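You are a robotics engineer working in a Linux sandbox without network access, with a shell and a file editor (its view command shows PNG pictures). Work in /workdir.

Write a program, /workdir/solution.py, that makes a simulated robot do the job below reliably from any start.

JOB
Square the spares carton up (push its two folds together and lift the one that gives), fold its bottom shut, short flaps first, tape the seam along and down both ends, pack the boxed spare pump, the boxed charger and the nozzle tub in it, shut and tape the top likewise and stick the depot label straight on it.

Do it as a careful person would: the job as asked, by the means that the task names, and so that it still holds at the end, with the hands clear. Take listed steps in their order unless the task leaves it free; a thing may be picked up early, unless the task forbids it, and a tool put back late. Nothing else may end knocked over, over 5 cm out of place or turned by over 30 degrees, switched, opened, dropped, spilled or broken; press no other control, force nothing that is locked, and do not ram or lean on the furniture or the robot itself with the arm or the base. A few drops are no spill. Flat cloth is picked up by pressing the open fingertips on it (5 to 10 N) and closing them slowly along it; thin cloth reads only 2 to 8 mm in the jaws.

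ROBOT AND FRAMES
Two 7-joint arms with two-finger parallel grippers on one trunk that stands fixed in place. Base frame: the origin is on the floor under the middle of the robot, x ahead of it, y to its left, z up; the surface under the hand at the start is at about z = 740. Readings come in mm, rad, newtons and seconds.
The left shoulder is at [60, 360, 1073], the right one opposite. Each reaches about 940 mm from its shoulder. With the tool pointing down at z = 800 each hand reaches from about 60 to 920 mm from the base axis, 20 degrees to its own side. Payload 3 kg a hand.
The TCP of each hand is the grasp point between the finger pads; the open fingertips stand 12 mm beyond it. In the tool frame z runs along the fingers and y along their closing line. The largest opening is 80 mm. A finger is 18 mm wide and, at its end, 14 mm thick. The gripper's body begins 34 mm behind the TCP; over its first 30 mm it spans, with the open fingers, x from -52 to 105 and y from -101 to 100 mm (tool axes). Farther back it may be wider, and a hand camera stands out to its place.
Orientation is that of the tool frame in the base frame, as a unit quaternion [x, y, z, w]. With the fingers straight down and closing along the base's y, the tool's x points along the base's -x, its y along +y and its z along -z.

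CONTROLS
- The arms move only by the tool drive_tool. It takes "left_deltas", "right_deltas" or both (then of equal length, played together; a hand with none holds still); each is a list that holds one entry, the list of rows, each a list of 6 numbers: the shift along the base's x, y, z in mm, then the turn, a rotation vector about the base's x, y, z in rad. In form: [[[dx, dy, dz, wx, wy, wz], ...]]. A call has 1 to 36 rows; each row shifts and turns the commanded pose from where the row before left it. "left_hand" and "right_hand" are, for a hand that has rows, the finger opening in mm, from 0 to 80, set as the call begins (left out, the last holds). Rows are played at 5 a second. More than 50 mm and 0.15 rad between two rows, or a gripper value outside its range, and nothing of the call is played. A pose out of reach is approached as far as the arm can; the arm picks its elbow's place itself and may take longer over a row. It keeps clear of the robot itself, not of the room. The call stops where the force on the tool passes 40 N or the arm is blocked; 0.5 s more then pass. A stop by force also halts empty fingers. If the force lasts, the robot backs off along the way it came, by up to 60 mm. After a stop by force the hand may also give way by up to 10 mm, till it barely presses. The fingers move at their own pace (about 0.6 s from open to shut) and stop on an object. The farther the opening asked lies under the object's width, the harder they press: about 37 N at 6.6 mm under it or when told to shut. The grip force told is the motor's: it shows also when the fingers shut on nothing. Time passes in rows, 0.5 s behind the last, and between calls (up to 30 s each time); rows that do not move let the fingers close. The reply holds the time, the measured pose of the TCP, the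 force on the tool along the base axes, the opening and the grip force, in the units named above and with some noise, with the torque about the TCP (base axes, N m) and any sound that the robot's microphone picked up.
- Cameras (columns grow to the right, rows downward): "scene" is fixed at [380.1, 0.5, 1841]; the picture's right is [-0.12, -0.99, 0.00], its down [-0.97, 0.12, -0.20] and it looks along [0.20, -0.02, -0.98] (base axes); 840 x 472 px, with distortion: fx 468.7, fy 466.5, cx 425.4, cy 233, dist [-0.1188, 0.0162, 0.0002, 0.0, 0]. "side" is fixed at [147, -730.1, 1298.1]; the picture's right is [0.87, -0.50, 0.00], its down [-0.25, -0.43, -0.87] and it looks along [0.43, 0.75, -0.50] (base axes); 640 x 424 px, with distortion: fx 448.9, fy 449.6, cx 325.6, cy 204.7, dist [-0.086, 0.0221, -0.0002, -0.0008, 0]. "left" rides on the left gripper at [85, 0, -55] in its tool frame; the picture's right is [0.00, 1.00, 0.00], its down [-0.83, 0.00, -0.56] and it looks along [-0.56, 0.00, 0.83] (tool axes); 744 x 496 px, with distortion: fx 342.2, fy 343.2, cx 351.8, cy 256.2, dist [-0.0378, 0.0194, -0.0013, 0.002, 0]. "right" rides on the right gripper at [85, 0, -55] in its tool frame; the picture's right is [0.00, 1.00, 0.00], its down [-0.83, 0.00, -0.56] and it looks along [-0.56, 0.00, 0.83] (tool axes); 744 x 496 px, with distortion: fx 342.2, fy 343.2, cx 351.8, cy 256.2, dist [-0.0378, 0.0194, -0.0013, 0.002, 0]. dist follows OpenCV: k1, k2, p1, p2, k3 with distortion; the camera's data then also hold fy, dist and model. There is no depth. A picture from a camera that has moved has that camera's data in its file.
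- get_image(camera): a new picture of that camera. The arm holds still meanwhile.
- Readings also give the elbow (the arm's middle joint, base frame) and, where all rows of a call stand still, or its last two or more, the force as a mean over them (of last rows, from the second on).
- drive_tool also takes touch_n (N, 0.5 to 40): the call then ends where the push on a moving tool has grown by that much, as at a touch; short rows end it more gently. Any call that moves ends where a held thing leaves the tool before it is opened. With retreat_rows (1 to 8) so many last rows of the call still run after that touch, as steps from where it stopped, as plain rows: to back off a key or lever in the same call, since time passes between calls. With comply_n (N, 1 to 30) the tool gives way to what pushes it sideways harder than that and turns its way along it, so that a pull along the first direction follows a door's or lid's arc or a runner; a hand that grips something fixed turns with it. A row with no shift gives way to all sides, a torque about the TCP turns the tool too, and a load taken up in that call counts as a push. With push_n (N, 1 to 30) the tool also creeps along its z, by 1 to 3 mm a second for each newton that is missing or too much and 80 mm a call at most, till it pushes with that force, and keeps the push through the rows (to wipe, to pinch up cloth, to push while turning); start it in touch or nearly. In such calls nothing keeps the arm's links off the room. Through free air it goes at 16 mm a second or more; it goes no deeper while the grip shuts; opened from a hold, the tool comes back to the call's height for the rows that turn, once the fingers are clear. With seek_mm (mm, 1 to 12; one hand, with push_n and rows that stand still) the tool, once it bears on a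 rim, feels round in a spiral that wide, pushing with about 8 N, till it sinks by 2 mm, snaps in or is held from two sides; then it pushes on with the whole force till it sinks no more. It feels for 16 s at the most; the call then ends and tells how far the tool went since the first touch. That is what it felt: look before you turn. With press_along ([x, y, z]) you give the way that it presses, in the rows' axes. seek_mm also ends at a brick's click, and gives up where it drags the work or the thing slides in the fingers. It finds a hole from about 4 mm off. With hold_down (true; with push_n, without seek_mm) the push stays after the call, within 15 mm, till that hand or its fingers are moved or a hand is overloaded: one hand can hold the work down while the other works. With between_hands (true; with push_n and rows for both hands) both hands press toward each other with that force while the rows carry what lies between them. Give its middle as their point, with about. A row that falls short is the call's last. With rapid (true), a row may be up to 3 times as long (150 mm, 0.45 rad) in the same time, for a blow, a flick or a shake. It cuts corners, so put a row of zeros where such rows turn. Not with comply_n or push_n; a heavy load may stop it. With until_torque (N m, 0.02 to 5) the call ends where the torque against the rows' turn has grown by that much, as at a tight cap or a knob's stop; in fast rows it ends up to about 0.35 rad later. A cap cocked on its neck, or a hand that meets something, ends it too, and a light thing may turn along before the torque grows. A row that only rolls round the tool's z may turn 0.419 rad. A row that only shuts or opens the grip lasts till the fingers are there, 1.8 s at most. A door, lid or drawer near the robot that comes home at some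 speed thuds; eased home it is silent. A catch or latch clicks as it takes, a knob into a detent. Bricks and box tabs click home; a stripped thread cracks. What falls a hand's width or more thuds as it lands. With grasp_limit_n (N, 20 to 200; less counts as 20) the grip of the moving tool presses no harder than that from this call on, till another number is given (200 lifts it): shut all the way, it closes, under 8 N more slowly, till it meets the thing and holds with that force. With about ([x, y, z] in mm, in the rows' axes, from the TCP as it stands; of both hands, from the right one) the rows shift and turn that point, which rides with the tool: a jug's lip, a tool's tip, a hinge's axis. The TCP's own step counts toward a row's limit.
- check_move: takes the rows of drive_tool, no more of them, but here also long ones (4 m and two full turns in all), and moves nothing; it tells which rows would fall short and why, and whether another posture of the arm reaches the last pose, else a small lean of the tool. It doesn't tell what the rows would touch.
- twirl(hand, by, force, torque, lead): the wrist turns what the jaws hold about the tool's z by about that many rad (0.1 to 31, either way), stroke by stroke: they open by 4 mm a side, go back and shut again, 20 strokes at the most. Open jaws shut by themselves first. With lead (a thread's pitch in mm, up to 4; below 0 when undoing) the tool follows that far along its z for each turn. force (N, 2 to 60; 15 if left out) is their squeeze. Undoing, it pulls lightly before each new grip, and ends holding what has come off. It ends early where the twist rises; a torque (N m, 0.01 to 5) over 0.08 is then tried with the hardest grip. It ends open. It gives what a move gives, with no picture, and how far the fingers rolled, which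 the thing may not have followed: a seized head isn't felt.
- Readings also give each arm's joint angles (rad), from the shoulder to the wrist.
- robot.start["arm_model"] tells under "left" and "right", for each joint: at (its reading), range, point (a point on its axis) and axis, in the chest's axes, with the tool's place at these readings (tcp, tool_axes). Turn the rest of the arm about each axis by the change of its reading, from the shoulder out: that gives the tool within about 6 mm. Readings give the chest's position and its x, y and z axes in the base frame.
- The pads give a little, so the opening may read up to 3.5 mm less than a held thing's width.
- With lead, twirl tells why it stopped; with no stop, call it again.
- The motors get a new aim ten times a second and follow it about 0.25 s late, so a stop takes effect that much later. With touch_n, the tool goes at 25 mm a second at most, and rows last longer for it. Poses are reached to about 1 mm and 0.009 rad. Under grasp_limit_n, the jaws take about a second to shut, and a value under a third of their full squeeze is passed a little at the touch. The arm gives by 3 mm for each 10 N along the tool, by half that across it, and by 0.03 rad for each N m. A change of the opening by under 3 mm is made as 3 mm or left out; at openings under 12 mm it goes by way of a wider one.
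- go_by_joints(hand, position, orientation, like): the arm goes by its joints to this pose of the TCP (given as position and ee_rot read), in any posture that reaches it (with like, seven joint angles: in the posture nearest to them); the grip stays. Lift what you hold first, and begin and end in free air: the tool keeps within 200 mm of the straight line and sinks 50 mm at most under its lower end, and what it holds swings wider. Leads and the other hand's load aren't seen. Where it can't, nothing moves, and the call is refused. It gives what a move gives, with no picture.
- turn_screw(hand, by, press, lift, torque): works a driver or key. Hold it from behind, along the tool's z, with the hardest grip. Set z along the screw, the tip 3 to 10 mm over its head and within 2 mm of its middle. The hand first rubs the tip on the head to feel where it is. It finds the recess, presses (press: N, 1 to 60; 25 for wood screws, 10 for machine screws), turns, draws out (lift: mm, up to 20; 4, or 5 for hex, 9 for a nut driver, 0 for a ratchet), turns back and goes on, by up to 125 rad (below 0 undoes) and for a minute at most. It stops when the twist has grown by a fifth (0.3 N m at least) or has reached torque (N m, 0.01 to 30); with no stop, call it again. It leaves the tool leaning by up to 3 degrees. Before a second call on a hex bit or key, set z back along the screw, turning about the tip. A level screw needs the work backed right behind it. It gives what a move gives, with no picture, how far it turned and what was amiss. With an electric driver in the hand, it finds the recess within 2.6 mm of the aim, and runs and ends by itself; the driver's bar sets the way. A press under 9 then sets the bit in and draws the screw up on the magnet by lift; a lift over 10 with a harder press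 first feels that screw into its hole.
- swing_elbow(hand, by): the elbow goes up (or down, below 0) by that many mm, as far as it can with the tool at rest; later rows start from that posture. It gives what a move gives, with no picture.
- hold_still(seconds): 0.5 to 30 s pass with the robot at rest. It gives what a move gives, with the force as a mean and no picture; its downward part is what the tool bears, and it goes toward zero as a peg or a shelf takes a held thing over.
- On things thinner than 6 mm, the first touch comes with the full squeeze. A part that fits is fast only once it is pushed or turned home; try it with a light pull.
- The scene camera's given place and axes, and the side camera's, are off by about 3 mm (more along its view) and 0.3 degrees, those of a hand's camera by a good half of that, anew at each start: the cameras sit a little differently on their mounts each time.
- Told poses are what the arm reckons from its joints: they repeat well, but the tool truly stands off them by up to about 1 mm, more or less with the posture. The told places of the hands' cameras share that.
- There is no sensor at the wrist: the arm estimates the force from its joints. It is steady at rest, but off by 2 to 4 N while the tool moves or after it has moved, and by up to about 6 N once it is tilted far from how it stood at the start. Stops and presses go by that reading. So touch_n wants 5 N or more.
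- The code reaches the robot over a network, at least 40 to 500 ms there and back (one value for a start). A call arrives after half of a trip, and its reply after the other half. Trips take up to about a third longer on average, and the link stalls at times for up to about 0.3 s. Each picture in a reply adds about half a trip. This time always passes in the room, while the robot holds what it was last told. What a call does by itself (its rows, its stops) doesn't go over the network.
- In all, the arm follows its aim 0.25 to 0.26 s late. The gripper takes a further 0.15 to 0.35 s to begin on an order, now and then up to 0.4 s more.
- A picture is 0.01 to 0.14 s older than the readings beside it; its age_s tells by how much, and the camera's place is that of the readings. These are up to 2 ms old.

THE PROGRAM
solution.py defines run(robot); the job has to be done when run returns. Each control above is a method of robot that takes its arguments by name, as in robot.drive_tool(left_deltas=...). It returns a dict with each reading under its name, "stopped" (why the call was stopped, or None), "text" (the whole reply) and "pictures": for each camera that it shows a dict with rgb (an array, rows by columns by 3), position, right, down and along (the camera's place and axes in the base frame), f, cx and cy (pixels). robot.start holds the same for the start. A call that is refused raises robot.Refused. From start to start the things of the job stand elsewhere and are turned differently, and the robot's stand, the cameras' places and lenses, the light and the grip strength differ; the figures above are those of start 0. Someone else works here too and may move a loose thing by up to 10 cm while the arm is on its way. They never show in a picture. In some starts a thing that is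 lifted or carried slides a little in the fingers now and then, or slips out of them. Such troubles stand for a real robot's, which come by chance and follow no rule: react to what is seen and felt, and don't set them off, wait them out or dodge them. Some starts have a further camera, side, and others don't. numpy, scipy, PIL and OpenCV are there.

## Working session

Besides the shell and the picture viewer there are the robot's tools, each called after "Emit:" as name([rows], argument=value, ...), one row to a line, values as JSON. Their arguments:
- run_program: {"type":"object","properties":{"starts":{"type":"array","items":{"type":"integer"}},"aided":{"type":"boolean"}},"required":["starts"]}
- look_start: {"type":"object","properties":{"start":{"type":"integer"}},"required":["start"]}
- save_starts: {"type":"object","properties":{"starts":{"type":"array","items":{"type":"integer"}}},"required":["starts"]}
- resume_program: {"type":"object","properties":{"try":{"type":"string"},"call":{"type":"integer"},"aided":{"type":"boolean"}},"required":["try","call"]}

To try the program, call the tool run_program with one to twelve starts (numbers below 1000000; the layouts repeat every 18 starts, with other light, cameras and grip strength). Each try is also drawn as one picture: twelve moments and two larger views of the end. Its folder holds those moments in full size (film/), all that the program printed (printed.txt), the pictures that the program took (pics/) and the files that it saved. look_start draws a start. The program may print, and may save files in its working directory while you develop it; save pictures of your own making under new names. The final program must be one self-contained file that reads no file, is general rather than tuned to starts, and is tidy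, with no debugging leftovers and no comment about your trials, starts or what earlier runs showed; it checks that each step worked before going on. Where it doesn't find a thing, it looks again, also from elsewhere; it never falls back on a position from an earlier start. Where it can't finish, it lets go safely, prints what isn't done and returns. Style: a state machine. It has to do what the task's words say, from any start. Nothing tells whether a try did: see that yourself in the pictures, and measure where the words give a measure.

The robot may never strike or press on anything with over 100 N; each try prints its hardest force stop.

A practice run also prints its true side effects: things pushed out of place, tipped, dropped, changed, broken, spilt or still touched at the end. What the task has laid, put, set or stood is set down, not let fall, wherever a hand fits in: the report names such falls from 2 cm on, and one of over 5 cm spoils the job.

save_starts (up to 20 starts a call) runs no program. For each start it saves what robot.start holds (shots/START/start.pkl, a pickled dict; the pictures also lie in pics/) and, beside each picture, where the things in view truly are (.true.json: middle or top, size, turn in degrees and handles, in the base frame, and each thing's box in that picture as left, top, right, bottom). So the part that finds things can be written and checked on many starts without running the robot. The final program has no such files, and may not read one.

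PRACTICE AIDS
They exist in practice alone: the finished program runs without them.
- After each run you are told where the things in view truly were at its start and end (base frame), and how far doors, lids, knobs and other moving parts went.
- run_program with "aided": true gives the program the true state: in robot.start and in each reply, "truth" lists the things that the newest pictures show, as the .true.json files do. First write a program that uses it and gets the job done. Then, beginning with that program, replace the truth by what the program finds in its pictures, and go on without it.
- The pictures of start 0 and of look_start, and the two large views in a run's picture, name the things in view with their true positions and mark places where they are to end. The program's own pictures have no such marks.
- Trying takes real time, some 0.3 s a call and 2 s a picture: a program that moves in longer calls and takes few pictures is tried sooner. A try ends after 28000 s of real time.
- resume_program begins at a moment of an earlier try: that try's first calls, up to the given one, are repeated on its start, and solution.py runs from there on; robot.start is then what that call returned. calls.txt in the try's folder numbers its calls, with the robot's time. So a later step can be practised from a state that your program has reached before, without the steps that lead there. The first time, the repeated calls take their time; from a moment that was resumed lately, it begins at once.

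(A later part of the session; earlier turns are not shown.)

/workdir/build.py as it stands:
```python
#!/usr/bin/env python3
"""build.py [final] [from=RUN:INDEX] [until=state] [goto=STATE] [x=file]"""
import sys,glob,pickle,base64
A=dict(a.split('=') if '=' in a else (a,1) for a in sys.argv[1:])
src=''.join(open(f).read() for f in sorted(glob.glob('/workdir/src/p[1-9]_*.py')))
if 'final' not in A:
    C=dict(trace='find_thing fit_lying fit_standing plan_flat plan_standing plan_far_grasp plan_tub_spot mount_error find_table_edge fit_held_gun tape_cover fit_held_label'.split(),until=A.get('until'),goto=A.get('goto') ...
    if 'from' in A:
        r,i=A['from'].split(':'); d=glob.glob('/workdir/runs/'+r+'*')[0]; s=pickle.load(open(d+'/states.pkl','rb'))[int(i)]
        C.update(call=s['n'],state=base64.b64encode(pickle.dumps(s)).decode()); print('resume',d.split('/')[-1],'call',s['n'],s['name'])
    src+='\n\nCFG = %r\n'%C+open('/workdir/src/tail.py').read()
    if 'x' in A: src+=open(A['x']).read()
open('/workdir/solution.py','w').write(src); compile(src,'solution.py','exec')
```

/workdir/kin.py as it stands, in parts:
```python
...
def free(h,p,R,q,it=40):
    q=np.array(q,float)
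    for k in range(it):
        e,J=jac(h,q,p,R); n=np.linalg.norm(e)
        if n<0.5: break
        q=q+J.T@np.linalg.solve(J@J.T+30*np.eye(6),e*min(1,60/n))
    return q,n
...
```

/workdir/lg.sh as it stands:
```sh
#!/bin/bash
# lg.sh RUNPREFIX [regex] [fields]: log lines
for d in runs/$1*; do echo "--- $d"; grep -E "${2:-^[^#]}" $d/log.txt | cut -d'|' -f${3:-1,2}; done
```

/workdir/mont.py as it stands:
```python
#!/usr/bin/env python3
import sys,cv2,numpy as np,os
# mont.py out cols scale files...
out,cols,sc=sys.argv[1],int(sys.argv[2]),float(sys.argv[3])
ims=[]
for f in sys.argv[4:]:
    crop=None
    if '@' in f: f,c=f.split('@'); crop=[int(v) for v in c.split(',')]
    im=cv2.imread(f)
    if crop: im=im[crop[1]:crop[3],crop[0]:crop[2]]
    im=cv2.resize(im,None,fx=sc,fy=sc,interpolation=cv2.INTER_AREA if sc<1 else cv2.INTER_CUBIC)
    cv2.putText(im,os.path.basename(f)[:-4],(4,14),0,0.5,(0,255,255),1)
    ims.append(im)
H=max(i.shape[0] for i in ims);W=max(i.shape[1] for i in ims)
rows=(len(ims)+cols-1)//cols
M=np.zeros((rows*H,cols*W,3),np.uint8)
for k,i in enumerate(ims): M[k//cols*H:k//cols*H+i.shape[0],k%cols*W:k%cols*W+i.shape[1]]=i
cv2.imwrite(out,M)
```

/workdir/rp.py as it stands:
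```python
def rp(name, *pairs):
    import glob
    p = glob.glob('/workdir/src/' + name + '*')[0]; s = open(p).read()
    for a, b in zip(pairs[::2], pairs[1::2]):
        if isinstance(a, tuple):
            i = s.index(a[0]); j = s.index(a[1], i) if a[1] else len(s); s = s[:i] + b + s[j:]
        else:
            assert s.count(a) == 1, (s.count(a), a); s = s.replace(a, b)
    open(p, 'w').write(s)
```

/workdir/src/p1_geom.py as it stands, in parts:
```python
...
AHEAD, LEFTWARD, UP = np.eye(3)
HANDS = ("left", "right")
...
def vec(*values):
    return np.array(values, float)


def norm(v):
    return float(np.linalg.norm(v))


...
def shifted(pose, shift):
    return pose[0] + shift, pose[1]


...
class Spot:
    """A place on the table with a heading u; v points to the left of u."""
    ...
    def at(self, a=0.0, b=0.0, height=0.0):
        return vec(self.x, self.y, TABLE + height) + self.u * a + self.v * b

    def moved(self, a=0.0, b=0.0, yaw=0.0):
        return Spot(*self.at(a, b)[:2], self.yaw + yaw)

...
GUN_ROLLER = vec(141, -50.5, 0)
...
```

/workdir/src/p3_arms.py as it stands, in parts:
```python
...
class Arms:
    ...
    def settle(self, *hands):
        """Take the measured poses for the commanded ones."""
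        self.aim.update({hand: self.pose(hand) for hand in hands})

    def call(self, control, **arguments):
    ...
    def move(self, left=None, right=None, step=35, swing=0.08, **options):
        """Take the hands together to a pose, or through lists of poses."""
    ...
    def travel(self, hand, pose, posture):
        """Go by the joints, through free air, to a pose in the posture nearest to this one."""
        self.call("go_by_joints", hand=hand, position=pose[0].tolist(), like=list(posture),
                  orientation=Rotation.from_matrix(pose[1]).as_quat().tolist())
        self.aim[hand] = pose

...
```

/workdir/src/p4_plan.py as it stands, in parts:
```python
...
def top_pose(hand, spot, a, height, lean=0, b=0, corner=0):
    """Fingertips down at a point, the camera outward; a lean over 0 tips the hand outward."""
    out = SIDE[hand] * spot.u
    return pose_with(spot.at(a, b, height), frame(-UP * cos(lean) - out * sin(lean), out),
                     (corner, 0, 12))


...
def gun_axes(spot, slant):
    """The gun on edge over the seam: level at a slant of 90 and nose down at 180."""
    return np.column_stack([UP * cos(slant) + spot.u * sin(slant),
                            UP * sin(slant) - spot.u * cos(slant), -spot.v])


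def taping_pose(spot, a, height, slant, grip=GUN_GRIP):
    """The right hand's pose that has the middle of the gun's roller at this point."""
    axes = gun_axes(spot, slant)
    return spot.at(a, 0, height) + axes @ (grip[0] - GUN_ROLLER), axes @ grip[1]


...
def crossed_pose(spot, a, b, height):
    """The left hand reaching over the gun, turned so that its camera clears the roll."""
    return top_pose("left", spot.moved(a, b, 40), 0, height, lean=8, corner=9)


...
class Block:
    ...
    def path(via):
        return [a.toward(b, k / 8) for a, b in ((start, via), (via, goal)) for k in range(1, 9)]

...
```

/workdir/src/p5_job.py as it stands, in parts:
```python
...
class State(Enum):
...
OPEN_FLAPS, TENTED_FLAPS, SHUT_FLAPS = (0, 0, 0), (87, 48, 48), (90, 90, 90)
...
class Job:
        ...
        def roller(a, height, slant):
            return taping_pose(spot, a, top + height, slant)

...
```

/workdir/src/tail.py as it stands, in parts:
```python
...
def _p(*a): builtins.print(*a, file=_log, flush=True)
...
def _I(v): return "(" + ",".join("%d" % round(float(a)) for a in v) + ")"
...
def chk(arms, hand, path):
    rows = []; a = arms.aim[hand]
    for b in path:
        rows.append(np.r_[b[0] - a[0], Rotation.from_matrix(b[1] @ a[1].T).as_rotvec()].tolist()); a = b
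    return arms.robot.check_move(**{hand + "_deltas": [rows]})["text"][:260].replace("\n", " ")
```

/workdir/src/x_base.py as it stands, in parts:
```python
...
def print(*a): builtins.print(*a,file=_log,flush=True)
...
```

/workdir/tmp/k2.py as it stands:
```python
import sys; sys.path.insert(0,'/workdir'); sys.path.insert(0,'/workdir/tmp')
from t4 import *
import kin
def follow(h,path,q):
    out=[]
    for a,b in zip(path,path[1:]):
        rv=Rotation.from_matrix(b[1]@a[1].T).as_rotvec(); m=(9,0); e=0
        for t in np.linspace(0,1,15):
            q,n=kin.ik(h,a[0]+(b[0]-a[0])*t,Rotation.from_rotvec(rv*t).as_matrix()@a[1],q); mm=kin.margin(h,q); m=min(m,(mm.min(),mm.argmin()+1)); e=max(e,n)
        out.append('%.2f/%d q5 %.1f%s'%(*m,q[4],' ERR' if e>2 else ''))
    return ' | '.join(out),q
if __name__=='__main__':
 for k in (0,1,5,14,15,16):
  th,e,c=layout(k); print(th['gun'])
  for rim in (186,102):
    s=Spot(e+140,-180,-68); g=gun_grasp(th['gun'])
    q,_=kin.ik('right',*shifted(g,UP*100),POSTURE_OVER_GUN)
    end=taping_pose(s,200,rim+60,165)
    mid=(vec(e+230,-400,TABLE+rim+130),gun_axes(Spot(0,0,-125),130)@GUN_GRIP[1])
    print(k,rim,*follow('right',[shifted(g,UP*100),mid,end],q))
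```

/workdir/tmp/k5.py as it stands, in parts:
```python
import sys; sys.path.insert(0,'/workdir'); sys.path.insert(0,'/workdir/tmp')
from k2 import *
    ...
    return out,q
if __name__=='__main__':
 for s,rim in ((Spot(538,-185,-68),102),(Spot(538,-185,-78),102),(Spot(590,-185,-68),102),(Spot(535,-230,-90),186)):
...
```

```bash
cd /workdir && cat > tmp/k7.py <<'E'
import sys; sys.path.insert(0,'/workdir'); sys.path.insert(0,'/workdir/tmp')
from k5 import *
def links(h,q):
    t,R,P,A=kin.fk(h,q); z=R[:,2]
    F=t-207*z
    return dict(upper=(P[1],P[3]),fore=(P[3],P[5]),l6=(P[5],F),l7=(F-40*z,t-100*z),slab=(t-65*z-80*R[:,1],t-65*z+80*R[:,1]),cam=(t-65*z,t-60*z+90*R[:,0]),fing=(t-40*z,t))
def dist(A,B):
    s=np.linspace(0,1,20)[:,None]; a=A[0]+(A[1]-A[0])*s; b=B[0]+(B[1]-B[0])*s
    return np.linalg.norm(a[:,None]-b[None],axis=2).min()
def rep(ql,qr):
    L,R=links('left',ql),links('right',qr)
    print(' '.join('%s-%s %d'%(a,b,d) for d,a,b in sorted((dist(L[a],R[b]),a,b) for a in L for b in R)[:7]))
    return L,R
if __name__=='__main__':
  np.set_printoptions(precision=0)
  L,R=rep([0.52, 0.64, 0.47, 1.29, -0.33, 1.15, 0.3],[-0.35, 0.87, 1.35, 2.49, -2.41, 1.87, -1.98]); print(L,R,sep='\n')
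  rep([0.52, 0.65, 0.39, 1.54, -0.33, 0.86, 0.31],[-0.18, 0.48, 1.23, 2.26, -2.09, 1.39, -1.63])
E
python3 tmp/k7.py | sed 's/array//g'; ./lg.sh 059 '^#(286|301) ' 3
```

```text
cam-slab 135 cam-fore 188 cam-fing 191 slab-fore 200 cam-cam 200 fore-slab 209 cam-l7 214
{'upper': (([  60.,  360., 1073.]), ([ 256.,  205., 1282.])), 'fore': (([ 256.,  205., 1282.]), ([ 489., -109., 1247.])), 'l6': (([ 489., -109., 1247.]), ([ 536., -183., 1258.])), 'l7': (([ 532., -180., 1298.]), ([ 547., -192., 1152.])), 'slab': (([ 499., -256., 1117.]), ([ 603., -135., 1118.])), 'cam': (([ 551., -195., 1118.]), ([ 483., -138., 1101.])), 'fing': (([ 553., -198., 1093.]), ([ 557., -201., 1053.]))}
{'upper': (([  60., -360., 1073.]), ([ 325., -371., 1263.])), 'fore': (([ 325., -371., 1263.]), ([ 282.,  -45., 1048.])), 'l6': (([ 282.,  -45., 1048.]), ([282.,  20., 989.])), 'l7': (([242.,  24., 993.]), ([388.,   8., 977.])), 'slab': (([418.,  37., 900.]), ([ 427.,  -28., 1046.])), 'cam': (([422.,   5., 973.]), ([ 440.,   86., 1008.])), 'fing': (([447.,   2., 970.]), ([486.,  -2., 966.]))}
fore-slab 83 fore-fore 105 fore-l6 105 l6-slab 108 fore-l7 146 fore-cam 152 cam-slab 163
--- runs/059_start32
 q [0.48, 0.79, 0.48, 1.52, -0.53, 0.82, 0.66] [-0.27, 0.89, 1.35, 2.5, -2.51, 1.77, -2.02] 
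 q [0.48, 0.83, 0.46, 1.51, -0.54, 0.79, 0.67] [-0.46, 0.86, 1.37, 2.58, -2.57, 1.58, -1.66] 
```

```bash
cd /workdir && ./mont.py tmp/m.png 2 1.2 runs/061_start37/film/11*.png@100,60,700,440 runs/061_start38/film/11*.png@100,60,700,440; ls runs/061_start3[78]/pics | grep side | tail -3
```

```text
000_side.png
000_side.json
000_side.png[ WARN:0@0.011] global loadsave.cpp:275 findDecoder imread_('runs/061_start37/film/11*.png'): can't open/read file: check file path/integrity
Traceback (most recent call last):
  File "/workdir/./mont.py", line 10, in <module>
    if crop: im=im[crop[1]:crop[3],crop[0]:crop[2]]
                ~~^^^^^^^^^^^^^^^^^^^^^^^^^^^^^^^^^
TypeError: 'NoneType' object is not subscriptable
```

View /workdir/tmp/m.png

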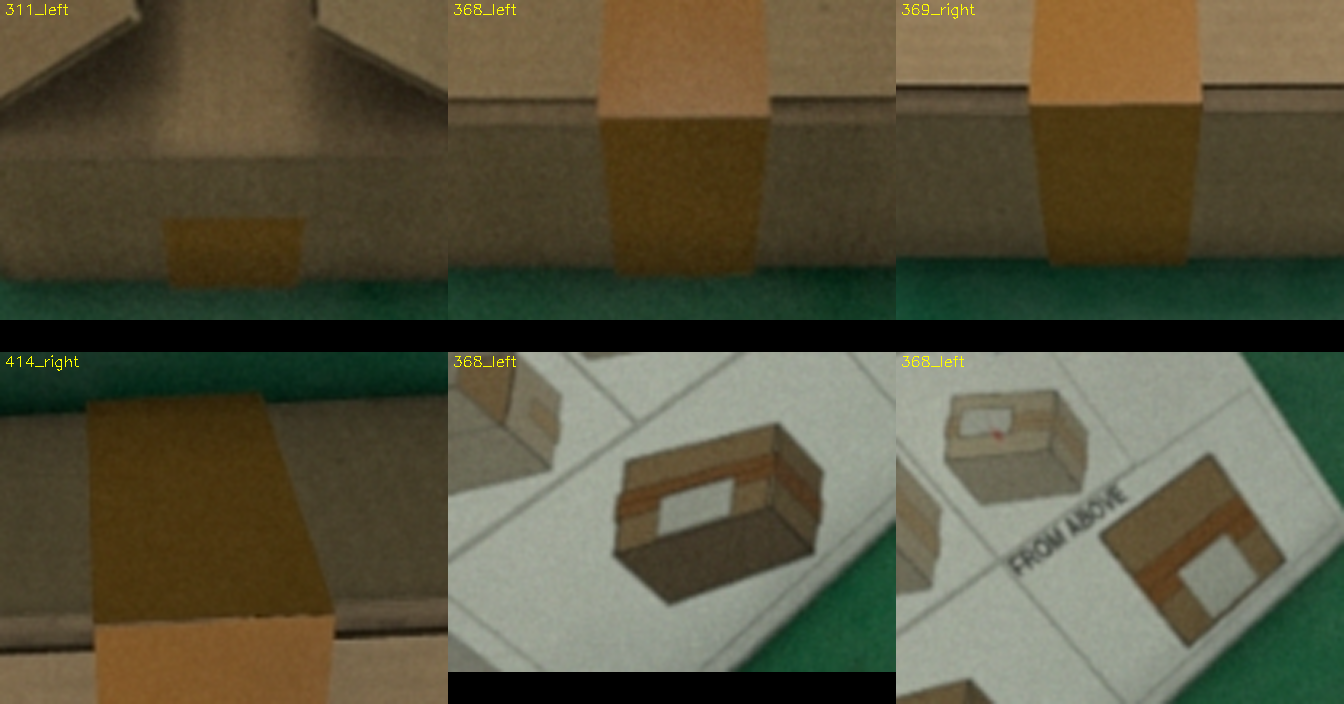

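```bash
cd /workdir && cat > tmp/x1.py <<'E'

def experiment(job):
    arms, spot, top = job.arms, job.carton, job.rim + 3
    arms.settle(*HANDS)
    def cp(a,b,h,tw,lean): return top_pose("left", spot.moved(a, b, tw), 0, top+h, lean=lean, corner=9)
    def test(tag):
        for a,b,tw,lean in ((0,0,40,8),(0,40,0,8),(0,45,-40,12)):
            _p(tag,a,b,tw,lean,chk(arms,"left",[cp(-400,45,250,tw,lean),cp(-150,60,240,tw,lean),cp(a,20+b,160,tw,lean),cp(a,b,0,tw,lean)])[17:130])
    for by in (-80,-80,400):
        arms.call("swing_elbow",hand="right",by=by); test(_I(arms.reply["right_elbow"]))
    arms.call("swing_elbow",hand="right",by=-200); test(_I(arms.reply["right_elbow"]))
    _p(arms.reply["left_elbow"])
    arms.travel("left", cp(-400,45,250,40,8), (-1.2,0.5,1.5,2.2,-0.5,1,0)); test("L"+_I(arms.reply["left_elbow"]))
E
./build.py from=061_start37:17 x=tmp/x1.py
```

```text
resume 061_start37 call 285 tape
```

Emit:
resume_program(try="061_start37", call=307)

```text
start 37: the program ran to its end; ended at 736 s after 20 calls; force stops 0; side effects: sc gun is still touched; picture: runs/063_start37/film.png
truly, at the start (base frame, mm): spares carton middle [561.0, -194.0, 742.0], turned -91.0 degrees; boxed spare pump middle [461.0, 113.0, 763.0], turned -61.0 degrees; spares carton inside top [516.0, -193.0, 828.0], turned -91.0 degrees; boxed charger middle [592.0, 45.0, 759.0], turned -126.0 degrees; nozzle tub middle [777.0, -110.0, 759.0], turned 144.0 degrees; depot label middle [770.0, 47.0, 815.0], turned -66.0 degrees; spares carton back wall middle [558.0, -364.0, 752.0], turned to 178.0 degrees (shut 90.0, open 0.0); spares carton back top flap middle [652.0, -365.0, 752.0], turned to 0.0 degrees (shut 90.0, open 0.0); label feeder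 middle [793.0, 57.0, 777.0], turned -66.0 degrees; spares carton back bottom flap middle [464.0, -362.0, 752.0], turned to 0.0 degrees (shut 90.0, open 0.0); red tape gun middle [636.0, -572.0, 769.0], turned 26.0 degrees; spares carton front top flap middle [654.0, -195.0, 742.0], turned to 0.0 degrees (shut 90.0, open 0.0); spares carton left wall middle [561.0, -159.0, 749.0], turned to 2.0 degrees (shut 90.0, open 0.0); spares carton front bottom flap middle [467.0, -192.0, 742.0], turned to 0.0 degrees (shut 90.0, open 0.0); spares carton left top flap middle [651.0, -160.0, 749.0], turned to 0.0 degrees (shut 90.0, open 0.0); label roll middle [908.0, 255.0, 778.0], turned -91.0 degrees
truly, at the end (base frame, mm): spares carton middle [609.0, -246.0, 792.0], turned -81.0 degrees; depot label middle [770.0, 47.0, 815.0], turned -66.0 degrees; red tape gun middle [490.0, -46.0, 961.0], turned -80.0 degrees; spares carton left wall middle [503.0, -140.0, 792.0], turned to 89.5 degrees (shut 90.0, open 0.0); spares carton left top flap middle [511.0, -183.0, 839.0], turned to 90.0 degrees (shut 90.0, open 0.0); spares carton front top flap middle [566.0, -253.0, 843.0], turned to 90.2 degrees (shut 90.0, open 0.0); spares carton back top flap middle [480.0, -268.0, 843.0], turned to 90.2 degrees (shut 90.0, open 0.0); spares carton back wall middle [438.0, -276.0, 792.0], turned to 90.5 degrees (shut 90.0, open 0.0); spares carton right top flap middle [536.0, -338.0, 839.0], turned to 90.0 degrees (shut 90.0, open 0.0); label feeder middle [793.0, 57.0, 777.0], turned -66.0 degrees
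truly, parts that move: spares carton back wall turns from 90 (shut) to 0 (open) degrees: 178 at the start, 90.5 to 178 on the way, 90.5 at the end; spares carton back top flap turns from 90 (shut) to 0 (open) degrees: 0 at the start, 0 to 90.3 on the way, 90.2 at the end; spares carton back bottom flap turns from 90 (shut) to 0 (open) degrees: 0 at the start, 0 to 0 on the way, 0 at the end; spares carton front top flap turns from 90 (shut) to 0 (open) degrees: 0 at the start, 0 to 90.3 on the way, 90.2 at the end; spares carton left wall turns from 90 (shut) to 0 (open) degrees: 2 at the start, 2 to 89.5 on the way, 89.5 at the end; spares carton front bottom flap turns from 90 (shut) to 0 (open) degrees: 0 at the start, 0 to 0 on the way, 0 at the end; spares carton left top flap turns from 90 (shut) to 0 (open) degrees: 0 at the start, 0 to 90 on the way, 90 at the end; spares carton right top flap turns from 90 (shut) to 0 (open) degrees: 90 at the start, 90 to 90 on the way, 90 at the end
```

```bash
cd /workdir && cat runs/063*/log.txt | sed 's/L(.*| q//'
```

```text
#286 723s experiment:8  [0.19, -0.42, 0.19, 2.42, 0.22, 1.07, -1.13] [-0.42, 1.16, 1.4, 2.52, -2.65, 2.02, -2.17] |
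(363,-407,1186) 0 0 40 8 all short: row 3, 4 (row 3: the arm would meet the other arm; short by 20.0 mm and 0.0 rad; no clear posture reac
(363,-407,1186) 0 40 0 8 all short: row 4 (row 4: the arm would meet the other arm; short by 111.0 mm and 0.0 rad; another posture of the 
(363,-407,1186) 0 45 -40 12 all short: row 3 (row 3: the arm is stretched; short by 9.0 mm and 0.0 rad; another posture of the arm reaches th
#290 724s experiment:8  [0.19, -0.42, 0.19, 2.42, 0.22, 1.07, -1.13] [-0.46, 1.36, 1.4, 2.54, -2.86, 2.09, -2.34] |
(376,-427,1124) 0 0 40 8 all short: row 3, 4 (row 3: the arm would meet the other arm; short by 15.0 mm and 0.0 rad; no clear posture reac
(376,-427,1124) 0 40 0 8 all short: row 4 (row 4: the arm would meet the other arm; short by 71.0 mm and 0.0 rad; no clear posture reaches
(376,-427,1124) 0 45 -40 12 all short: row 3 (row 3: the arm is stretched; short by 9.0 mm and 0.0 rad; another posture of the arm reaches th
#294 728s experiment:8  [0.19, -0.42, 0.19, 2.42, 0.22, 1.08, -1.13] [0.27, 0.29, 0.73, 2.43, -2.03, 1.39, -1.67] |
(190,-267,1358) 0 0 40 8 each
(190,-267,1358) 0 40 0 8 each
(190,-267,1358) 0 45 -40 12 all short: row 3 (row 3: the arm is stretched; short by 9.0 mm and 0.0 rad; another posture of the arm reaches th
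#298 730s experiment:9  [0.19, -0.42, 0.19, 2.42, 0.22, 1.07, -1.13] [-0.44, 1.26, 1.4, 2.53, -2.74, 2.06, -2.25] |
(370,-417,1157) 0 0 40 8 all short: row 3, 4 (row 3: the arm would meet the other arm; short by 10.0 mm and 0.0 rad; no clear posture reac
(370,-417,1157) 0 40 0 8 all short: row 4 (row 4: the arm would meet the other arm; short by 89.0 mm and 0.0 rad; no clear posture reaches
(370,-417,1157) 0 45 -40 12 all short: row 3 (row 3: the arm is stretched; short by 9.0 mm and 0.0 rad; another posture of the arm reaches th
[2.0, 355.9, 1394.0]
#302 735s experiment:11  [-1.58, 0.46, 2.14, 2.26, -0.43, 1.04, 0.08] [-0.44, 1.26, 1.4, 2.53, -2.74, 2.06, -2.25] |
L(129,462,1375) 0 0 40 8 all short: row 3, 4 (row 3: the arm would meet the other arm; short by 26.0 mm and 0.0 rad; no clear posture reac
L(129,462,1375) 0 40 0 8 all short: row 4 (row 4: the arm would meet the other arm; short by 19.0 mm and 0.0 rad; no clear posture reaches
L(129,462,1375) 0 45 -40 12 all short: row 3 (row 3: the arm is stretched; short by 9.0 mm and 0.0 rad; another posture of the arm reaches th
```

```bash
cd /workdir && python3 - <<'E'
from rp import rp
rp('p5','''roller(105, 7, 180)],
                  step=3, swing=0.04)
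        arms.move(right=[roller(70, 7, 178), roller(40, 7, 178)], step=8, swing=0.04)''','''roller(105, 7, 174)],
                  step=3, swing=0.04)
        arms.move(right=[roller(90, 7, 167), roller(65, 7, 167)], step=6, swing=0.04)''',
'roller(0, 7, 168), roller(-60, 7, 148)','roller(0, 7, 160), roller(-60, 7, 146)',
'''        crossing = [''','''        arms.call("swing_elbow", hand="right", by=400)
        crossing = [''',
('''        arms.heard = ""
        for slant''','''        return State.RETURN_GUN'''),'''        arms.move(right=roller(-131, -tail - 2, 118), step=3)
        self.flaps = SHUT_FLAPS
        arms.move(left=crossing[::-1] + [crossed_pose(spot, -520, 0, top + 250)], step=25)
        arms.heard = ""
        for slant in range(136, 171, 4):
            arms.move(right=roller(-131, -tail - 2, slant), swing=0.05)
            if "snap" in arms.heard:
                break
        arms.move(right=[roller(-180, -tail, 135), roller(-180, 40, 135), roller(-100, 80, 165)],
                  step=15, swing=0.06)
''')
E
./build.py from=061_start38:7 until=turn_over; P=runs/061_start39/pics; ls $P/*.png | head -30 | xargs -n1 basename | tr '\n' ' '; cat dev.py
```

```text
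resume 061_start38 call 78 tape
000_left.png 000_right.png 000_scene.png 000_side.png 004_left.png 005_right.png 009_left.png 010_right.png 013_left.png 014_right.png 022_left.png 023_right.png 031_right.png 036_left.png 037_right.png 041_left.png 042_right.png 048_right.png 053_left.png 054_right.png 057_left.png 058_right.png 064_right.png 069_left.png 070_right.png 074_left.png 075_right.png 081_right.png 086_left.png 087_right.png import json,cv2,numpy as np
def load(p):
    p=p[:-4] if p.endswith('.png') else p
    c=json.load(open(p+'.json')); c={k:(np.array(v,float) if isinstance(v,list) else v) for k,v in c.items()}
    c['rgb']=cv2.imread(p+'.png')[:,:,::-1].copy(); return c
def proj(c,P):
    d=np.asarray(P,float)-c['position']; z=d@c['along']; x=d@c['right']/z; y=d@c['down']/z
    k1,k2,p1,p2,k3=c['dist']; r=x*x+y*y; g=1+r*(k1+r*(k2+r*k3))
    return np.stack([c['f']*(x*g+2*p1*x*y+p2*(r+2*x*x))+c['cx'],c['fy']*(y*g+p1*(r+2*y*y)+2*p2*x*y)+c['cy']],-1)
def ortho(c,O,a,b,ra,rb,s,grid=0):
    A,B=np.meshgrid(np.arange(ra[0],ra[1],1/s),np.arange(rb[1],rb[0],-1/s))
    uv=proj(c,np.asarray(O,float)+A[...,None]*np.asarray(a,float)+B[...,None]*np.asarray(b,float)).astype(np.float32)
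    im=cv2.remap(c['rgb'][:,:,::-1].copy(),uv[...,0],uv[...,1],cv2.INTER_CUBIC)
    if grid:
        ov=im.copy()
        for g in range(int(np.ceil(ra[0]/grid))*grid,ra[1],grid):
            x=int((g-ra[0])*s); cv2.line(ov,(x,0),(x,im.shape[0]),(255,255,255),1); cv2.putText(im,str(g),(x+1,10),0,0.35,(0,255,255))
        for g in range(int(np.ceil(rb[0]/grid))*grid,rb[1],grid):
            y=int((rb[1]-g)*s); cv2.line(ov,(0,y),(im.shape[1],y),(255,255,255),1); cv2.putText(im,str(g),(0,y-1),0,0.35,(0,255,255))
        im=cv2.addWeighted(im,0.8,ov,0.2,0)
    return im
import glob
def truth(k):
    T={}
    for f in sorted(glob.glob(f'/workdir/shots/{k}/pics/*.true.json')):
        d=json.load(open(f)); d=d if isinstance(d,list) else d['things']
        for t in d: T[t['name']]=t
    return T
def survey(k):
    d=[d for d in sorted(glob.glob('/workdir/runs/04[67]_start*/truth.json')) if int(d.split('start')[1].split('/')[0])%18==k][-1]
    return d[:-11],json.load(open(d))['T']
```

Emit:
resume_program(try="061_start38", call=78, aided=true)

```text
start 38: the program ran to its end; ended at 341 s after 53 calls; force stops 0; side effects: none; picture: runs/064_start38/film.png
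truly, at the start (base frame, mm): spares carton middle [610.0, -65.0, 742.0], turned -90.0 degrees; boxed spare pump middle [562.0, 158.0, 763.0], turned -128.0 degrees; spares carton inside top [565.0, -65.0, 828.0], turned -90.0 degrees; boxed charger middle [599.0, 303.0, 759.0], turned -70.0 degrees; nozzle tub middle [787.0, -53.0, 759.0], turned 14.0 degrees; depot label middle [740.0, 185.0, 815.0], turned -90.0 degrees; label feeder middle [766.0, 185.0, 777.0], turned -90.0 degrees; spares carton back bottom flap middle [516.0, -235.0, 752.0], turned to 0.0 degrees (shut 90.0, open 0.0); spares carton back wall middle [610.0, -235.0, 752.0], turned to 178.0 degrees (shut 90.0, open 0.0); spares carton right bottom flap middle [520.0, -270.0, 745.0], turned to -0.0 degrees (shut 90.0, open 0.0); spares carton right wall middle [610.0, -270.0, 745.0], turned to 2.0 degrees (shut 90.0, open 0.0); spares carton back top flap middle [704.0, -235.0, 752.0], turned to 0.0 degrees (shut 90.0, open 0.0); spares carton front bottom flap middle [516.0, -65.0, 742.0], turned to 0.0 degrees (shut 90.0, open 0.0); spares carton right top flap middle [700.0, -270.0, 745.0], turned to -0.0 degrees (shut 90.0, open 0.0); spares carton left bottom flap middle [520.0, -30.0, 749.0], turned to 0.0 degrees (shut 90.0, open 0.0); spares carton left wall middle [610.0, -30.0, 749.0], turned to 2.0 degrees (shut 90.0, open 0.0)
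truly, at the end (base frame, mm): spares carton middle [469.0, -218.0, 876.0], turned -81.0 degrees; boxed spare pump middle [562.0, 158.0, 763.0], turned -128.0 degrees; spares carton inside top [554.0, -203.0, 921.0], turned -81.0 degrees; boxed charger middle [599.0, 303.0, 759.0], turned -70.0 degrees; nozzle tub middle [787.0, -53.0, 759.0], turned 14.0 degrees; depot label middle [740.0, 185.0, 815.0], turned -90.0 degrees; spares carton right bottom flap middle [567.0, -281.0, 923.0], turned to 90.0 degrees (shut 90.0, open 0.0); spares carton right wall middle [574.0, -324.0, 876.0], turned to 89.9 degrees (shut 90.0, open 0.0); spares carton left bottom flap middle [542.0, -126.0, 923.0], turned to 90.0 degrees (shut 90.0, open 0.0); spares carton left wall middle [535.0, -83.0, 876.0], turned to 89.9 degrees (shut 90.0, open 0.0); spares carton back bottom flap middle [597.0, -196.0, 927.0], turned to 90.2 degrees (shut 90.0, open 0.0); spares carton front bottom flap middle [511.0, -211.0, 927.0], turned to 90.2 degrees (shut 90.0, open 0.0); spares carton right top flap middle [574.0, -324.0, 787.0], turned to -0.0 degrees (shut 90.0, open 0.0); spares carton back wall middle [640.0, -189.0, 876.0], turned to 90.1 degrees (shut 90.0, open 0.0); red tape gun middle [638.0, -506.0, 769.0], turned 10.0 degrees; spares carton left top flap middle [535.0, -83.0, 787.0], turned to 0.0 degrees (shut 90.0, open 0.0)
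truly, parts that move: spares carton back bottom flap turns from 90 (shut) to 0 (open) degrees: 0 at the start, -2.3 to 90.3 on the way, 90.2 at the end; spares carton back wall turns from 90 (shut) to 0 (open) degrees: 178 at the start, 49.7 to 178 on the way, 90.1 at the end; spares carton right bottom flap turns from 90 (shut) to 0 (open) degrees: -0 at the start, -0 to 101 on the way, 90 at the end; spares carton right wall turns from 90 (shut) to 0 (open) degrees: 2 at the start, 2 to 130.3 on the way, 89.9 at the end; spares carton back top flap turns from 90 (shut) to 0 (open) degrees: 0 at the start, -0.3 to 3.7 on the way, 1.3 at the end; spares carton front bottom flap turns from 90 (shut) to 0 (open) degrees: 0 at the start, 0 to 90.3 on the way, 90.2 at the end; spares carton right top flap turns from 90 (shut) to 0 (open) degrees: -0 at the start, -0 to -0 on the way, -0 at the end; spares carton left bottom flap turns from 90 (shut) to 0 (open) degrees: 0 at the start, 0 to 101.6 on the way, 90 at the end
```

```bash
cd /workdir && ./lg.sh 064 '.' 1,2 | grep -v press_ | sed 's/L([^)]*) f([^)]*) w[0-9.]*//; s/ t90.*//' | cut -c1-150
```

```text
--- runs/064_start38
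== 0 tape call 78 grip 34.2
#79 207s tape:15  R(597,-428,1157) f(-3,-1,-5) w21.8 g(-1,1,0) | C(463,-183,876) y-80
#80 209s tape:16  R(597,-427,1157) f(-1,1,-6) w21.8 g(-1,2,0) | C(463,-183,876) y-80
#81 211s tape:17  R(597,-427,1158) f(-2,1,-5) w21.8 g(-1,2,0) | C(462,-184,876) y-80
#82 215s tape:18  R(598,-437,1012) f(-3,2,-5) w21.8 g(-1,2,0) | C(462,-184,876) y-80
#92 229s tape:21  R(596,-418,1045) f(-2,-7,-4) w22.2 g(-2,3,0) heard: rip | C(462,-184,877) y-80
#93 233s tape:22  R(587,-372,1092) f(-1,-6,-4) w22.6 g(-1,3,0) heard: rip | C(462,-184,877) y-80
#94 240s tape:23  R(572,-291,1125) f(-1,-6,1) w22.6 g(-2,4,1) heard: rip | C(462,-184,876) y-80
#95 243s tape:25  R(560,-227,1128) f(-2,-2,6) w21.8 g(-1,2,0) heard: rip | C(462,-184,876) y-80
#96 248s tape:26  R(561,-227,1128) f(-3,0,8) w21.8 g(-1,2,-1) | C(462,-184,876) y-80
#97 256s tape:27  R(506,90,1045) f(-2,0,0) w21.8 g(-1,2,0) heard: rip, rip, rip, rip, rip | C(462,-184,876) y-80
#98 258s tape:29  R(506,90,1046) f(0,0,1) w21.8 g(-1,2,0) | C(462,-184,876) y-80
#99 265s tape:32  R(506,90,1045) f(-1,0,0) w21.8 g(-1,3,0) | C(462,-184,876) y-80
#100 267s tape:33  R(506,90,1046) f(-1,1,1) w21.8 g(-1,2,0) | C(463,-183,876) y-80
#101 270s tape:34  R(502,116,1031) f(-3,1,-4) w21.8 g(0,2,0) | C(463,-183,876) y-80
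#108 282s tape:36  R(501,107,990) f(-4,8,-3) w22.2 g(-1,1,-1) heard: rip, rip | C(463,-184,876) y-80
#109 283s tape:37  R(501,107,990) f(-4,8,-3) w22.2 g(-1,1,0) | C(463,-184,876) y-80
#110 290s tape:39  R(504,102,988) f(-2,0,-5) w22.2 g(0,1,0) | C(464,-191,876) y-81
#111 292s tape:42  R(511,59,1028) f(-1,0,-5) w22.2 g(-1,2,-1) | C(465,-193,876) y-80
#112 293s tape:42  R(513,49,1034) f(-3,-1,-6) w22.2 g(-1,1,0) | C(465,-193,876) y-80
#113 294s tape:42  R(515,37,1041) f(-3,1,-4) w22.2 g(-1,1,0) | C(465,-194,876) y-80
#114 296s tape:42  R(516,26,1046) f(-2,2,-4) w22.2 g(-1,1,0) | C(465,-196,876) y-80
#115 297s tape:42  R(519,13,1050) f(-3,1,-5) w22.2 g(-1,1,-1) | C(466,-201,876) y-81
#116 298s tape:42  R(522,1,1054) f(-1,1,-4) w22.2 g(-1,1,-1) | C(467,-206,876) y-81
#117 299s tape:42  R(523,-11,1057) f(-2,3,-2) w22.2 g(0,2,-1) | C(467,-209,876) y-80
#118 300s tape:42  R(526,-24,1058) f(-3,2,-4) w22.2 g(0,2,0) | C(468,-217,876) y-81
#119 301s tape:42  R(527,-34,1062) f(-3,9,4) w22.2 g(-1,1,0) | C(468,-217,876) y-81
#120 308s tape:45  R(532,-59,1197) f(-1,0,-5) w22.2 g(-1,1,0) heard: snap | C(469,-218,876) y-81
== 1 return_gun call 120 grip 33.5
#121 316s return_gun:2  R(583,-495,1166) f(1,0,-3) w21.8 g(-1,2,0) | C(469,-218,876) y-81
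#122 324s return_gun:2  R(599,-531,796) f(-1,-2,-4) w21.8 g(-1,2,0) | C(469,-218,876) y-81
#123 326s return_gun:4  R(599,-531,766) f(-1,-1,-3) w21.8 g(-1,2,0) | C(469,-218,876) y-81
#124 328s return_gun:5  R(599,-531,766) f(-1,1,1) w50.0 | C(469,-218,876) y-81
#125 329s return_gun:5  R(599,-531,766) f(-1,0,2) w50.0 | C(469,-218,876) y-81
#126 332s return_gun:7  R(598,-531,1065) f(-3,2,0) w50.0 | C(469,-218,876) y-81
== 2 check_tape call 126 grip 0.0
#127 335s sight_standing:3  R(598,-531,1065) f(0,1,-1) w50.0 | C(469,-218,876) y-81
#128 339s sight_standing:3  R(594,-425,1088) f(-7,-2,0) w50.0 | C(469,-218,876) y-81
#129 340s sight_standing:4  R(594,-425,1088) f(-7,-2,0) w79.9 | C(469,-218,876) y-81
  > fit_standing carton S(553.8,-200.8,-80.9) [88. 90. 90.] ('(469,-218,876)', -81.0) 0.2s
== 3 turn_over call 131 grip 0.1
```

```bash
cd /workdir && cat > tmp/k8.py <<'E'
import sys; sys.path.insert(0,'/workdir'); sys.path.insert(0,'/workdir/tmp')
from k7 import *
def up(h,pose,q):
    q,n=kin.free(h,*pose,q,100)
    if n>1: return None
    for k in range(40):
        v=np.linalg.svd(kin.jac(h,q,*pose)[1])[2][-1]
        c=[kin.free(h,*pose,q+s*0.05*v,5)[0] for s in (-1,0,1)]; i=np.argmax([kin.fk(h,a)[2][3][2] for a in c]); q=c[i]
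        if i==1: break
    return q
for s,rim in ((Spot(548,-169,-80),186),(Spot(525,-200,-68),186),(Spot(538,-185,-68),102),(Spot(526,-263,-80),102)):
  print(s,rim); top=rim+3
  R={sl:links('right',up('right',taping_pose(s,-129,top-(58 if rim>150 else 46),sl),[0.27,0.29,0.73,2.43,-2.03,1.39,-1.67])) for sl in (136,146)}
  G=gun_axes(s,146); O=s.at(-129,0,top-52)
  gun=dict(handle=(O+G@(vec(-153,-15,0)-GUN_ROLLER),O+G@(vec(-25,-15,0)-GUN_ROLLER)),roll=(O+G@(vec(35,10,-20)-GUN_ROLLER),O+G@(vec(35,10,20)-GUN_ROLLER)))
  for a,b,tw,lean in ((0,0,40,8),(0,0,40,0),(0,25,40,4),(-20,25,60,0),(-20,25,90,-8),(0,25,90,-8),(0,25,-60,10),(0,25,-90,10),(20,25,0,10)):
    q=up('left',top_pose("left",s.moved(a,b,tw),0,top-5,lean=lean,corner=9),[0.52,0.65,0.39,1.54,-0.33,0.86,0.31])
    if q is None: print(a,b,tw,lean,'x'); continue
    L=links('left',q); o=''
    for r in (R[136],R[146],gun): o+=' | '+' '.join('%s-%s %d'%(x,y,d) for d,x,y in sorted((dist(L[x],r[y]),x,y) for x in L for y in r)[:2])
    print(a,b,tw,lean,'q4 %.2f q7 %.1f'%(q[3],q[6]),o)
E
python3 tmp/k8.py
```

```text
Spot(x=548, y=-169, yaw=-80) 186
0 0 40 8 q4 1.57 q7 0.1  | fore-fore 76 fore-l6 76 | fore-slab 53 l6-slab 62 | cam-roll 80 slab-roll 94
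0 0 40 0 q4 1.39 q7 0.1  | fore-fore 82 fore-l6 82 | fore-slab 66 fore-fore 74 | cam-roll 82 slab-roll 104
0 25 40 4 q4 1.40 q7 0.1  | fore-slab 81 fore-fore 87 | fore-slab 56 l6-slab 83 | cam-roll 73 slab-roll 112
-20 25 60 0 q4 1.41 q7 0.5  | fore-slab 79 fore-fore 100 | fore-slab 59 l6-slab 82 | slab-roll 75 cam-roll 81
-20 25 90 -8 q4 1.31 q7 0.9  | fore-slab 79 fore-fore 109 | fore-slab 67 fore-cam 95 | slab-roll 45 slab-handle 108
0 25 90 -8 q4 1.19 q7 0.9  | fore-slab 79 fore-fore 97 | fore-slab 65 fore-cam 100 | slab-roll 63 fore-handle 116
0 25 -60 10 q4 1.34 q7 -1.8  | fore-slab 79 fore-fore 99 | fore-slab 62 l6-slab 93 | slab-roll 66 fore-handle 120
0 25 -90 10 q4 1.23 q7 -2.2  | fore-slab 84 fore-fore 97 | fore-slab 67 fore-fore 99 | slab-roll 59 slab-handle 120
20 25 0 10 q4 1.41 q7 -0.7  | fore-slab 76 fore-fore 83 | fore-slab 50 l6-slab 80 | cam-roll 68 fore-handle 132
Spot(x=525, y=-200, yaw=-68) 186
0 0 40 8 q4 1.52 q7 0.4  | fore-slab 65 l6-slab 96 | fore-slab 45 l6-slab 58 | cam-roll 80 fore-handle 93
0 0 40 0 q4 1.34 q7 0.4  | fore-slab 77 fore-cam 117 | fore-slab 62 fore-cam 78 | cam-roll 82 fore-handle 90
0 25 40 4 q4 1.39 q7 0.4  | fore-slab 74 fore-cam 112 | fore-slab 61 fore-cam 72 | cam-roll 73 fore-handle 82
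-20 25 60 0 q4 1.42 q7 0.7  | fore-slab 82 fore-cam 110 | fore-cam 69 fore-slab 72 | fore-handle 73 slab-roll 75
-20 25 90 -8 q4 1.37 q7 1.1  | fore-slab 91 fore-cam 105 | fore-cam 65 fore-slab 86 | slab-roll 45 fore-handle 64
0 25 90 -8 q4 1.24 q7 1.1  | fore-slab 89 fore-cam 100 | fore-cam 62 fore-slab 84 | slab-roll 63 fore-handle 63
0 25 -60 10 q4 1.38 q7 -1.5  | fore-slab 82 fore-cam 105 | fore-cam 64 fore-slab 74 | slab-roll 66 fore-handle 68
0 25 -90 10 q4 1.27 q7 -2.0  | fore-slab 88 fore-cam 104 | fore-cam 66 fore-slab 82 | slab-roll 59 fore-handle 68
20 25 0 10 q4 1.40 q7 -0.4  | fore-slab 67 fore-cam 105 | fore-slab 54 fore-cam 64 | cam-roll 68 fore-handle 75
Spot(x=538, y=-185, yaw=-68) 102
0 0 40 8 q4 1.55 q7 0.4  | fore-slab 64 l6-slab 92 | fore-slab 38 l6-slab 53 | cam-roll 80 slab-roll 94
0 0 40 0 q4 1.38 q7 0.4  | fore-slab 80 fore-fore 121 | fore-slab 58 l6-slab 84 | cam-roll 82 slab-roll 104
0 25 40 4 q4 1.42 q7 0.4  | fore-slab 75 l6-slab 115 | fore-slab 58 l6-slab 81 | cam-roll 73 fore-handle 97
-20 25 60 0 q4 1.45 q7 0.7  | fore-slab 80 l6-slab 113 | fore-slab 66 fore-cam 81 | slab-roll 75 cam-roll 81
-20 25 90 -8 q4 1.40 q7 1.1  | fore-slab 91 fore-cam 121 | fore-cam 77 fore-slab 82 | slab-roll 45 fore-handle 85
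0 25 90 -8 q4 1.28 q7 1.1  | fore-slab 89 fore-cam 121 | fore-cam 78 fore-slab 79 | slab-roll 63 fore-handle 88
0 25 -60 10 q4 1.41 q7 -1.5  | fore-slab 82 l6-slab 121 | fore-slab 70 fore-cam 78 | slab-roll 66 fore-handle 88
0 25 -90 10 q4 1.31 q7 -2.1  | fore-slab 88 fore-cam 126 | fore-slab 76 fore-cam 83 | slab-roll 59 fore-handle 95
20 25 0 10 q4 1.43 q7 -0.4  | fore-slab 67 l6-slab 112 | fore-slab 50 l6-slab 77 | cam-roll 68 fore-handle 93
Spot(x=526, y=-263, yaw=-80) 102
0 0 40 8 q4 1.21 q7 0.3  | fore-slab 60 fore-fore 74 | fore-slab 34 l6-slab 54 | cam-roll 80 slab-roll 94
0 0 40 0 q4 0.95 q7 0.2  | fore-slab 65 fore-fore 74 | fore-slab 46 fore-l6 79 | cam-roll 82 slab-roll 104
0 25 40 4 q4 0.98 q7 0.2  | fore-slab 57 fore-fore 81 | fore-slab 40 l6-slab 78 | cam-roll 73 fore-handle 110
-20 25 60 0 q4 1.02 q7 0.5  | fore-slab 61 fore-fore 93 | fore-slab 47 l6-slab 78 | slab-roll 75 cam-roll 81
-20 25 90 -8 q4 0.88 q7 1.0  | fore-slab 63 fore-cam 94 | fore-cam 54 fore-slab 62 | slab-roll 45 fore-handle 75
0 25 90 -8 x
0 25 -60 10 q4 0.91 q7 -1.6  | fore-slab 57 fore-fore 97 | fore-slab 49 fore-cam 70 | slab-roll 66 fore-handle 92
0 25 -90 10 q4 0.63 q7 -2.0  | fore-slab 50 fore-cam 79 | fore-cam 47 fore-slab 54 | slab-roll 58 fore-handle 72
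20 25 0 10 q4 0.99 q7 -0.5  | fore-slab 50 fore-fore 79 | fore-slab 32 l6-slab 75 | cam-roll 68 fore-handle 107
```

```bash
cd /workdir && cat > tmp/x1.py <<'E'

def experiment(job):
    arms, spot, top = job.arms, job.carton, job.rim + 3
    arms.settle(*HANDS)
    def cp(a,b,h,tw,lean): return top_pose("left", spot.moved(a, b, tw), 0, top+h, lean=lean, corner=9*np.sign(lean))
    def test(tag):
        _p(tag,chk(arms,"right",[taping_pose(spot,-127,top-46,s) for s in range(130,161,3)])[17:110])
    test("now")
    arms.move(right=taping_pose(spot,-133,top-58,118))
    for c in ((0,0,40,0),(0,0,40,-8),(-20,25,60,0),(-10,25,40,-10),(0,25,-60,10)):
        a,b,tw,lean=c
        try: arms.move(left=[shifted(arms.aim["left"],UP*12),cp(a,b,12,tw,lean),cp(a,b,-2,tw,lean)],step=15)
        except Trouble as e: _p(e)
        test(c)
    arms.call("swing_elbow",hand="left",by=200); test("up")
    arms.call("swing_elbow",hand="right",by=-30); test("r-30")
E
./build.py from=064:0 x=tmp/x1.py
```

```text
resume 064_start38 call 78 tape
```

Emit:
resume_program(try="064_start38", call=108)

```text
start 38: the program ran to its end; ended at 301 s after 16 calls; force stops 0; side effects: sc carton back bottom is still touched; sc carton front bottom is still touched; sc gun is still touched; picture: runs/065_start38/film.png
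truly, at the start (base frame, mm): spares carton middle [610.0, -65.0, 742.0], turned -90.0 degrees; boxed spare pump middle [562.0, 158.0, 763.0], turned -128.0 degrees; spares carton inside top [565.0, -65.0, 828.0], turned -90.0 degrees; boxed charger middle [599.0, 303.0, 759.0], turned -70.0 degrees; nozzle tub middle [787.0, -53.0, 759.0], turned 14.0 degrees; depot label middle [740.0, 185.0, 815.0], turned -90.0 degrees; label feeder middle [766.0, 185.0, 777.0], turned -90.0 degrees; spares carton back bottom flap middle [516.0, -235.0, 752.0], turned to 0.0 degrees (shut 90.0, open 0.0); spares carton back wall middle [610.0, -235.0, 752.0], turned to 178.0 degrees (shut 90.0, open 0.0); spares carton right bottom flap middle [520.0, -270.0, 745.0], turned to -0.0 degrees (shut 90.0, open 0.0); spares carton right wall middle [610.0, -270.0, 745.0], turned to 2.0 degrees (shut 90.0, open 0.0); spares carton back top flap middle [704.0, -235.0, 752.0], turned to 0.0 degrees (shut 90.0, open 0.0); spares carton front bottom flap middle [516.0, -65.0, 742.0], turned to 0.0 degrees (shut 90.0, open 0.0); spares carton right top flap middle [700.0, -270.0, 745.0], turned to -0.0 degrees (shut 90.0, open 0.0); spares carton left bottom flap middle [520.0, -30.0, 749.0], turned to 0.0 degrees (shut 90.0, open 0.0); spares carton left wall middle [610.0, -30.0, 749.0], turned to 2.0 degrees (shut 90.0, open 0.0)
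truly, at the end (base frame, mm): spares carton middle [472.0, -242.0, 876.0], turned -91.0 degrees; boxed spare pump middle [562.0, 158.0, 763.0], turned -128.0 degrees; spares carton inside top [559.0, -243.0, 921.0], turned -91.0 degrees; boxed charger middle [599.0, 303.0, 759.0], turned -70.0 degrees; nozzle tub middle [787.0, -53.0, 759.0], turned 14.0 degrees; depot label middle [740.0, 185.0, 815.0], turned -90.0 degrees; spares carton left bottom flap middle [560.0, -164.0, 923.0], turned to 90.0 degrees (shut 90.0, open 0.0); red tape gun middle [510.0, 57.0, 983.0], turned -81.0 degrees; spares carton back bottom flap middle [602.0, -243.0, 927.0], turned to 90.3 degrees (shut 90.0, open 0.0); spares carton left wall middle [560.0, -121.0, 876.0], turned to 89.9 degrees (shut 90.0, open 0.0); spares carton front bottom flap middle [515.0, -242.0, 927.0], turned to 90.3 degrees (shut 90.0, open 0.0); spares carton back wall middle [646.0, -244.0, 876.0], turned to 90.1 degrees (shut 90.0, open 0.0); spares carton right bottom flap middle [558.0, -322.0, 923.0], turned to 90.0 degrees (shut 90.0, open 0.0); spares carton left top flap middle [560.0, -121.0, 787.0], turned to 0.0 degrees (shut 90.0, open 0.0); spares carton back top flap middle [644.0, -244.0, 783.0], turned to 1.7 degrees (shut 90.0, open 0.0); spares carton front top flap middle [472.0, -242.0, 783.0], turned to -0.3 degrees (shut 90.0, open 0.0)
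truly, parts that move: spares carton back bottom flap turns from 90 (shut) to 0 (open) degrees: 0 at the start, 0 to 90.3 on the way, 90.3 at the end; spares carton back wall turns from 90 (shut) to 0 (open) degrees: 178 at the start, 90.1 to 178 on the way, 90.1 at the end; spares carton right bottom flap turns from 90 (shut) to 0 (open) degrees: -0 at the start, -0 to 90 on the way, 90 at the end; spares carton right wall turns from 90 (shut) to 0 (open) degrees: 2 at the start, 2 to 89.9 on the way, 89.9 at the end; spares carton back top flap turns from 90 (shut) to 0 (open) degrees: 0 at the start, 0 to 3.3 on the way, 1.7 at the end; spares carton front bottom flap turns from 90 (shut) to 0 (open) degrees: 0 at the start, 0 to 90.3 on the way, 90.3 at the end; spares carton right top flap turns from 90 (shut) to 0 (open) degrees: -0 at the start, -0 to -0 on the way, -0 at the end; spares carton left bottom flap turns from 90 (shut) to 0 (open) degrees: 0 at the start, 0 to 90 on the way, 90 at the end
```

```bash
cd /workdir && cat runs/065*/log.txt | sed 's/L(.*| q//'; P=runs/061_start39/pics; Q=$(ls runs/064_start38/pics/*left.png | tail -1); R=$(ls runs/064_start38/pics/*right.png | tail -1);  ./mont.py tmp/m.png 2 0.8 $P/005_right.png $P/031_right.png $Q $R
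```

```text
now fall short: row 4, 5, 6, 7, 8, 9, 10, 11 (row 4: the arm would meet the other arm; short by 1
#80 283s experiment:7  [0.51, 0.65, 0.39, 1.55, -0.33, 0.86, 0.31] [-1.44, -0.48, 2.42, 2.09, -1.66, 0.95, -1.71] |
#81 285s experiment:10  [0.53, 0.71, 0.39, 1.42, -0.29, 1.07, 0.28] [-1.44, -0.49, 2.42, 2.09, -1.66, 0.96, -1.73] |
(0, 0, 40, 0) fall short: row 6, 7, 8, 9, 10, 11 (row 6: the arm would meet the other arm; short by 10.0 mm
#83 286s experiment:10  [0.56, 0.78, 0.39, 1.28, -0.26, 1.28, 0.26] [-1.44, -0.48, 2.42, 2.09, -1.66, 0.96, -1.73] |
(0, 0, 40, -8) fall short: row 8, 9, 10, 11 (row 8: the arm would meet the other arm; short by 5.0 mm and 0.
#85 289s experiment:10  [0.53, 0.68, 0.32, 1.45, -0.23, 1.05, 0.56] [-1.44, -0.48, 2.42, 2.09, -1.66, 0.96, -1.73] |
(-20, 25, 60, 0) fall short: row 5, 6, 7, 8, 9, 10, 11 (row 5: the arm would meet the other arm; short by 10.0
#87 291s experiment:10  [0.55, 0.83, 0.37, 1.18, -0.26, 1.36, 0.21] [-1.44, -0.48, 2.42, 2.09, -1.66, 0.96, -1.73] |
(-10, 25, 40, -10) fall short: row 9, 10, 11 (row 9: the arm would meet the other arm; short by 4.0 mm and 0.017
#89 297s experiment:10  [0.26, 0.87, 0.74, 1.32, -0.42, 1.15, -1.46] [-1.43, -0.49, 2.42, 2.09, -1.65, 0.96, -1.73] |
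(0, 25, -60, 10) fall short: row 7, 8, 9, 10, 11 (row 7: the arm would meet the other arm; short by 12.0 mm an
#91 299s experiment:13  [0.64, 0.74, 0.19, 1.33, 0.04, 1.1, -1.69] [-1.43, -0.49, 2.42, 2.09, -1.65, 0.96, -1.73] |
up fall short: row 7, 8, 9, 10, 11 (row 7: the arm would meet the other arm; short by 7.0 mm and
#93 301s experiment:14  [0.64, 0.73, 0.19, 1.33, 0.04, 1.1, -1.69] [-1.17, -0.66, 2.1, 2.09, -1.51, 0.76, -1.73] |
r-30 fall short: row 7, 8, 9, 10, 11 (row 7: the arm would meet the other arm; short by 7.0 mm and
```

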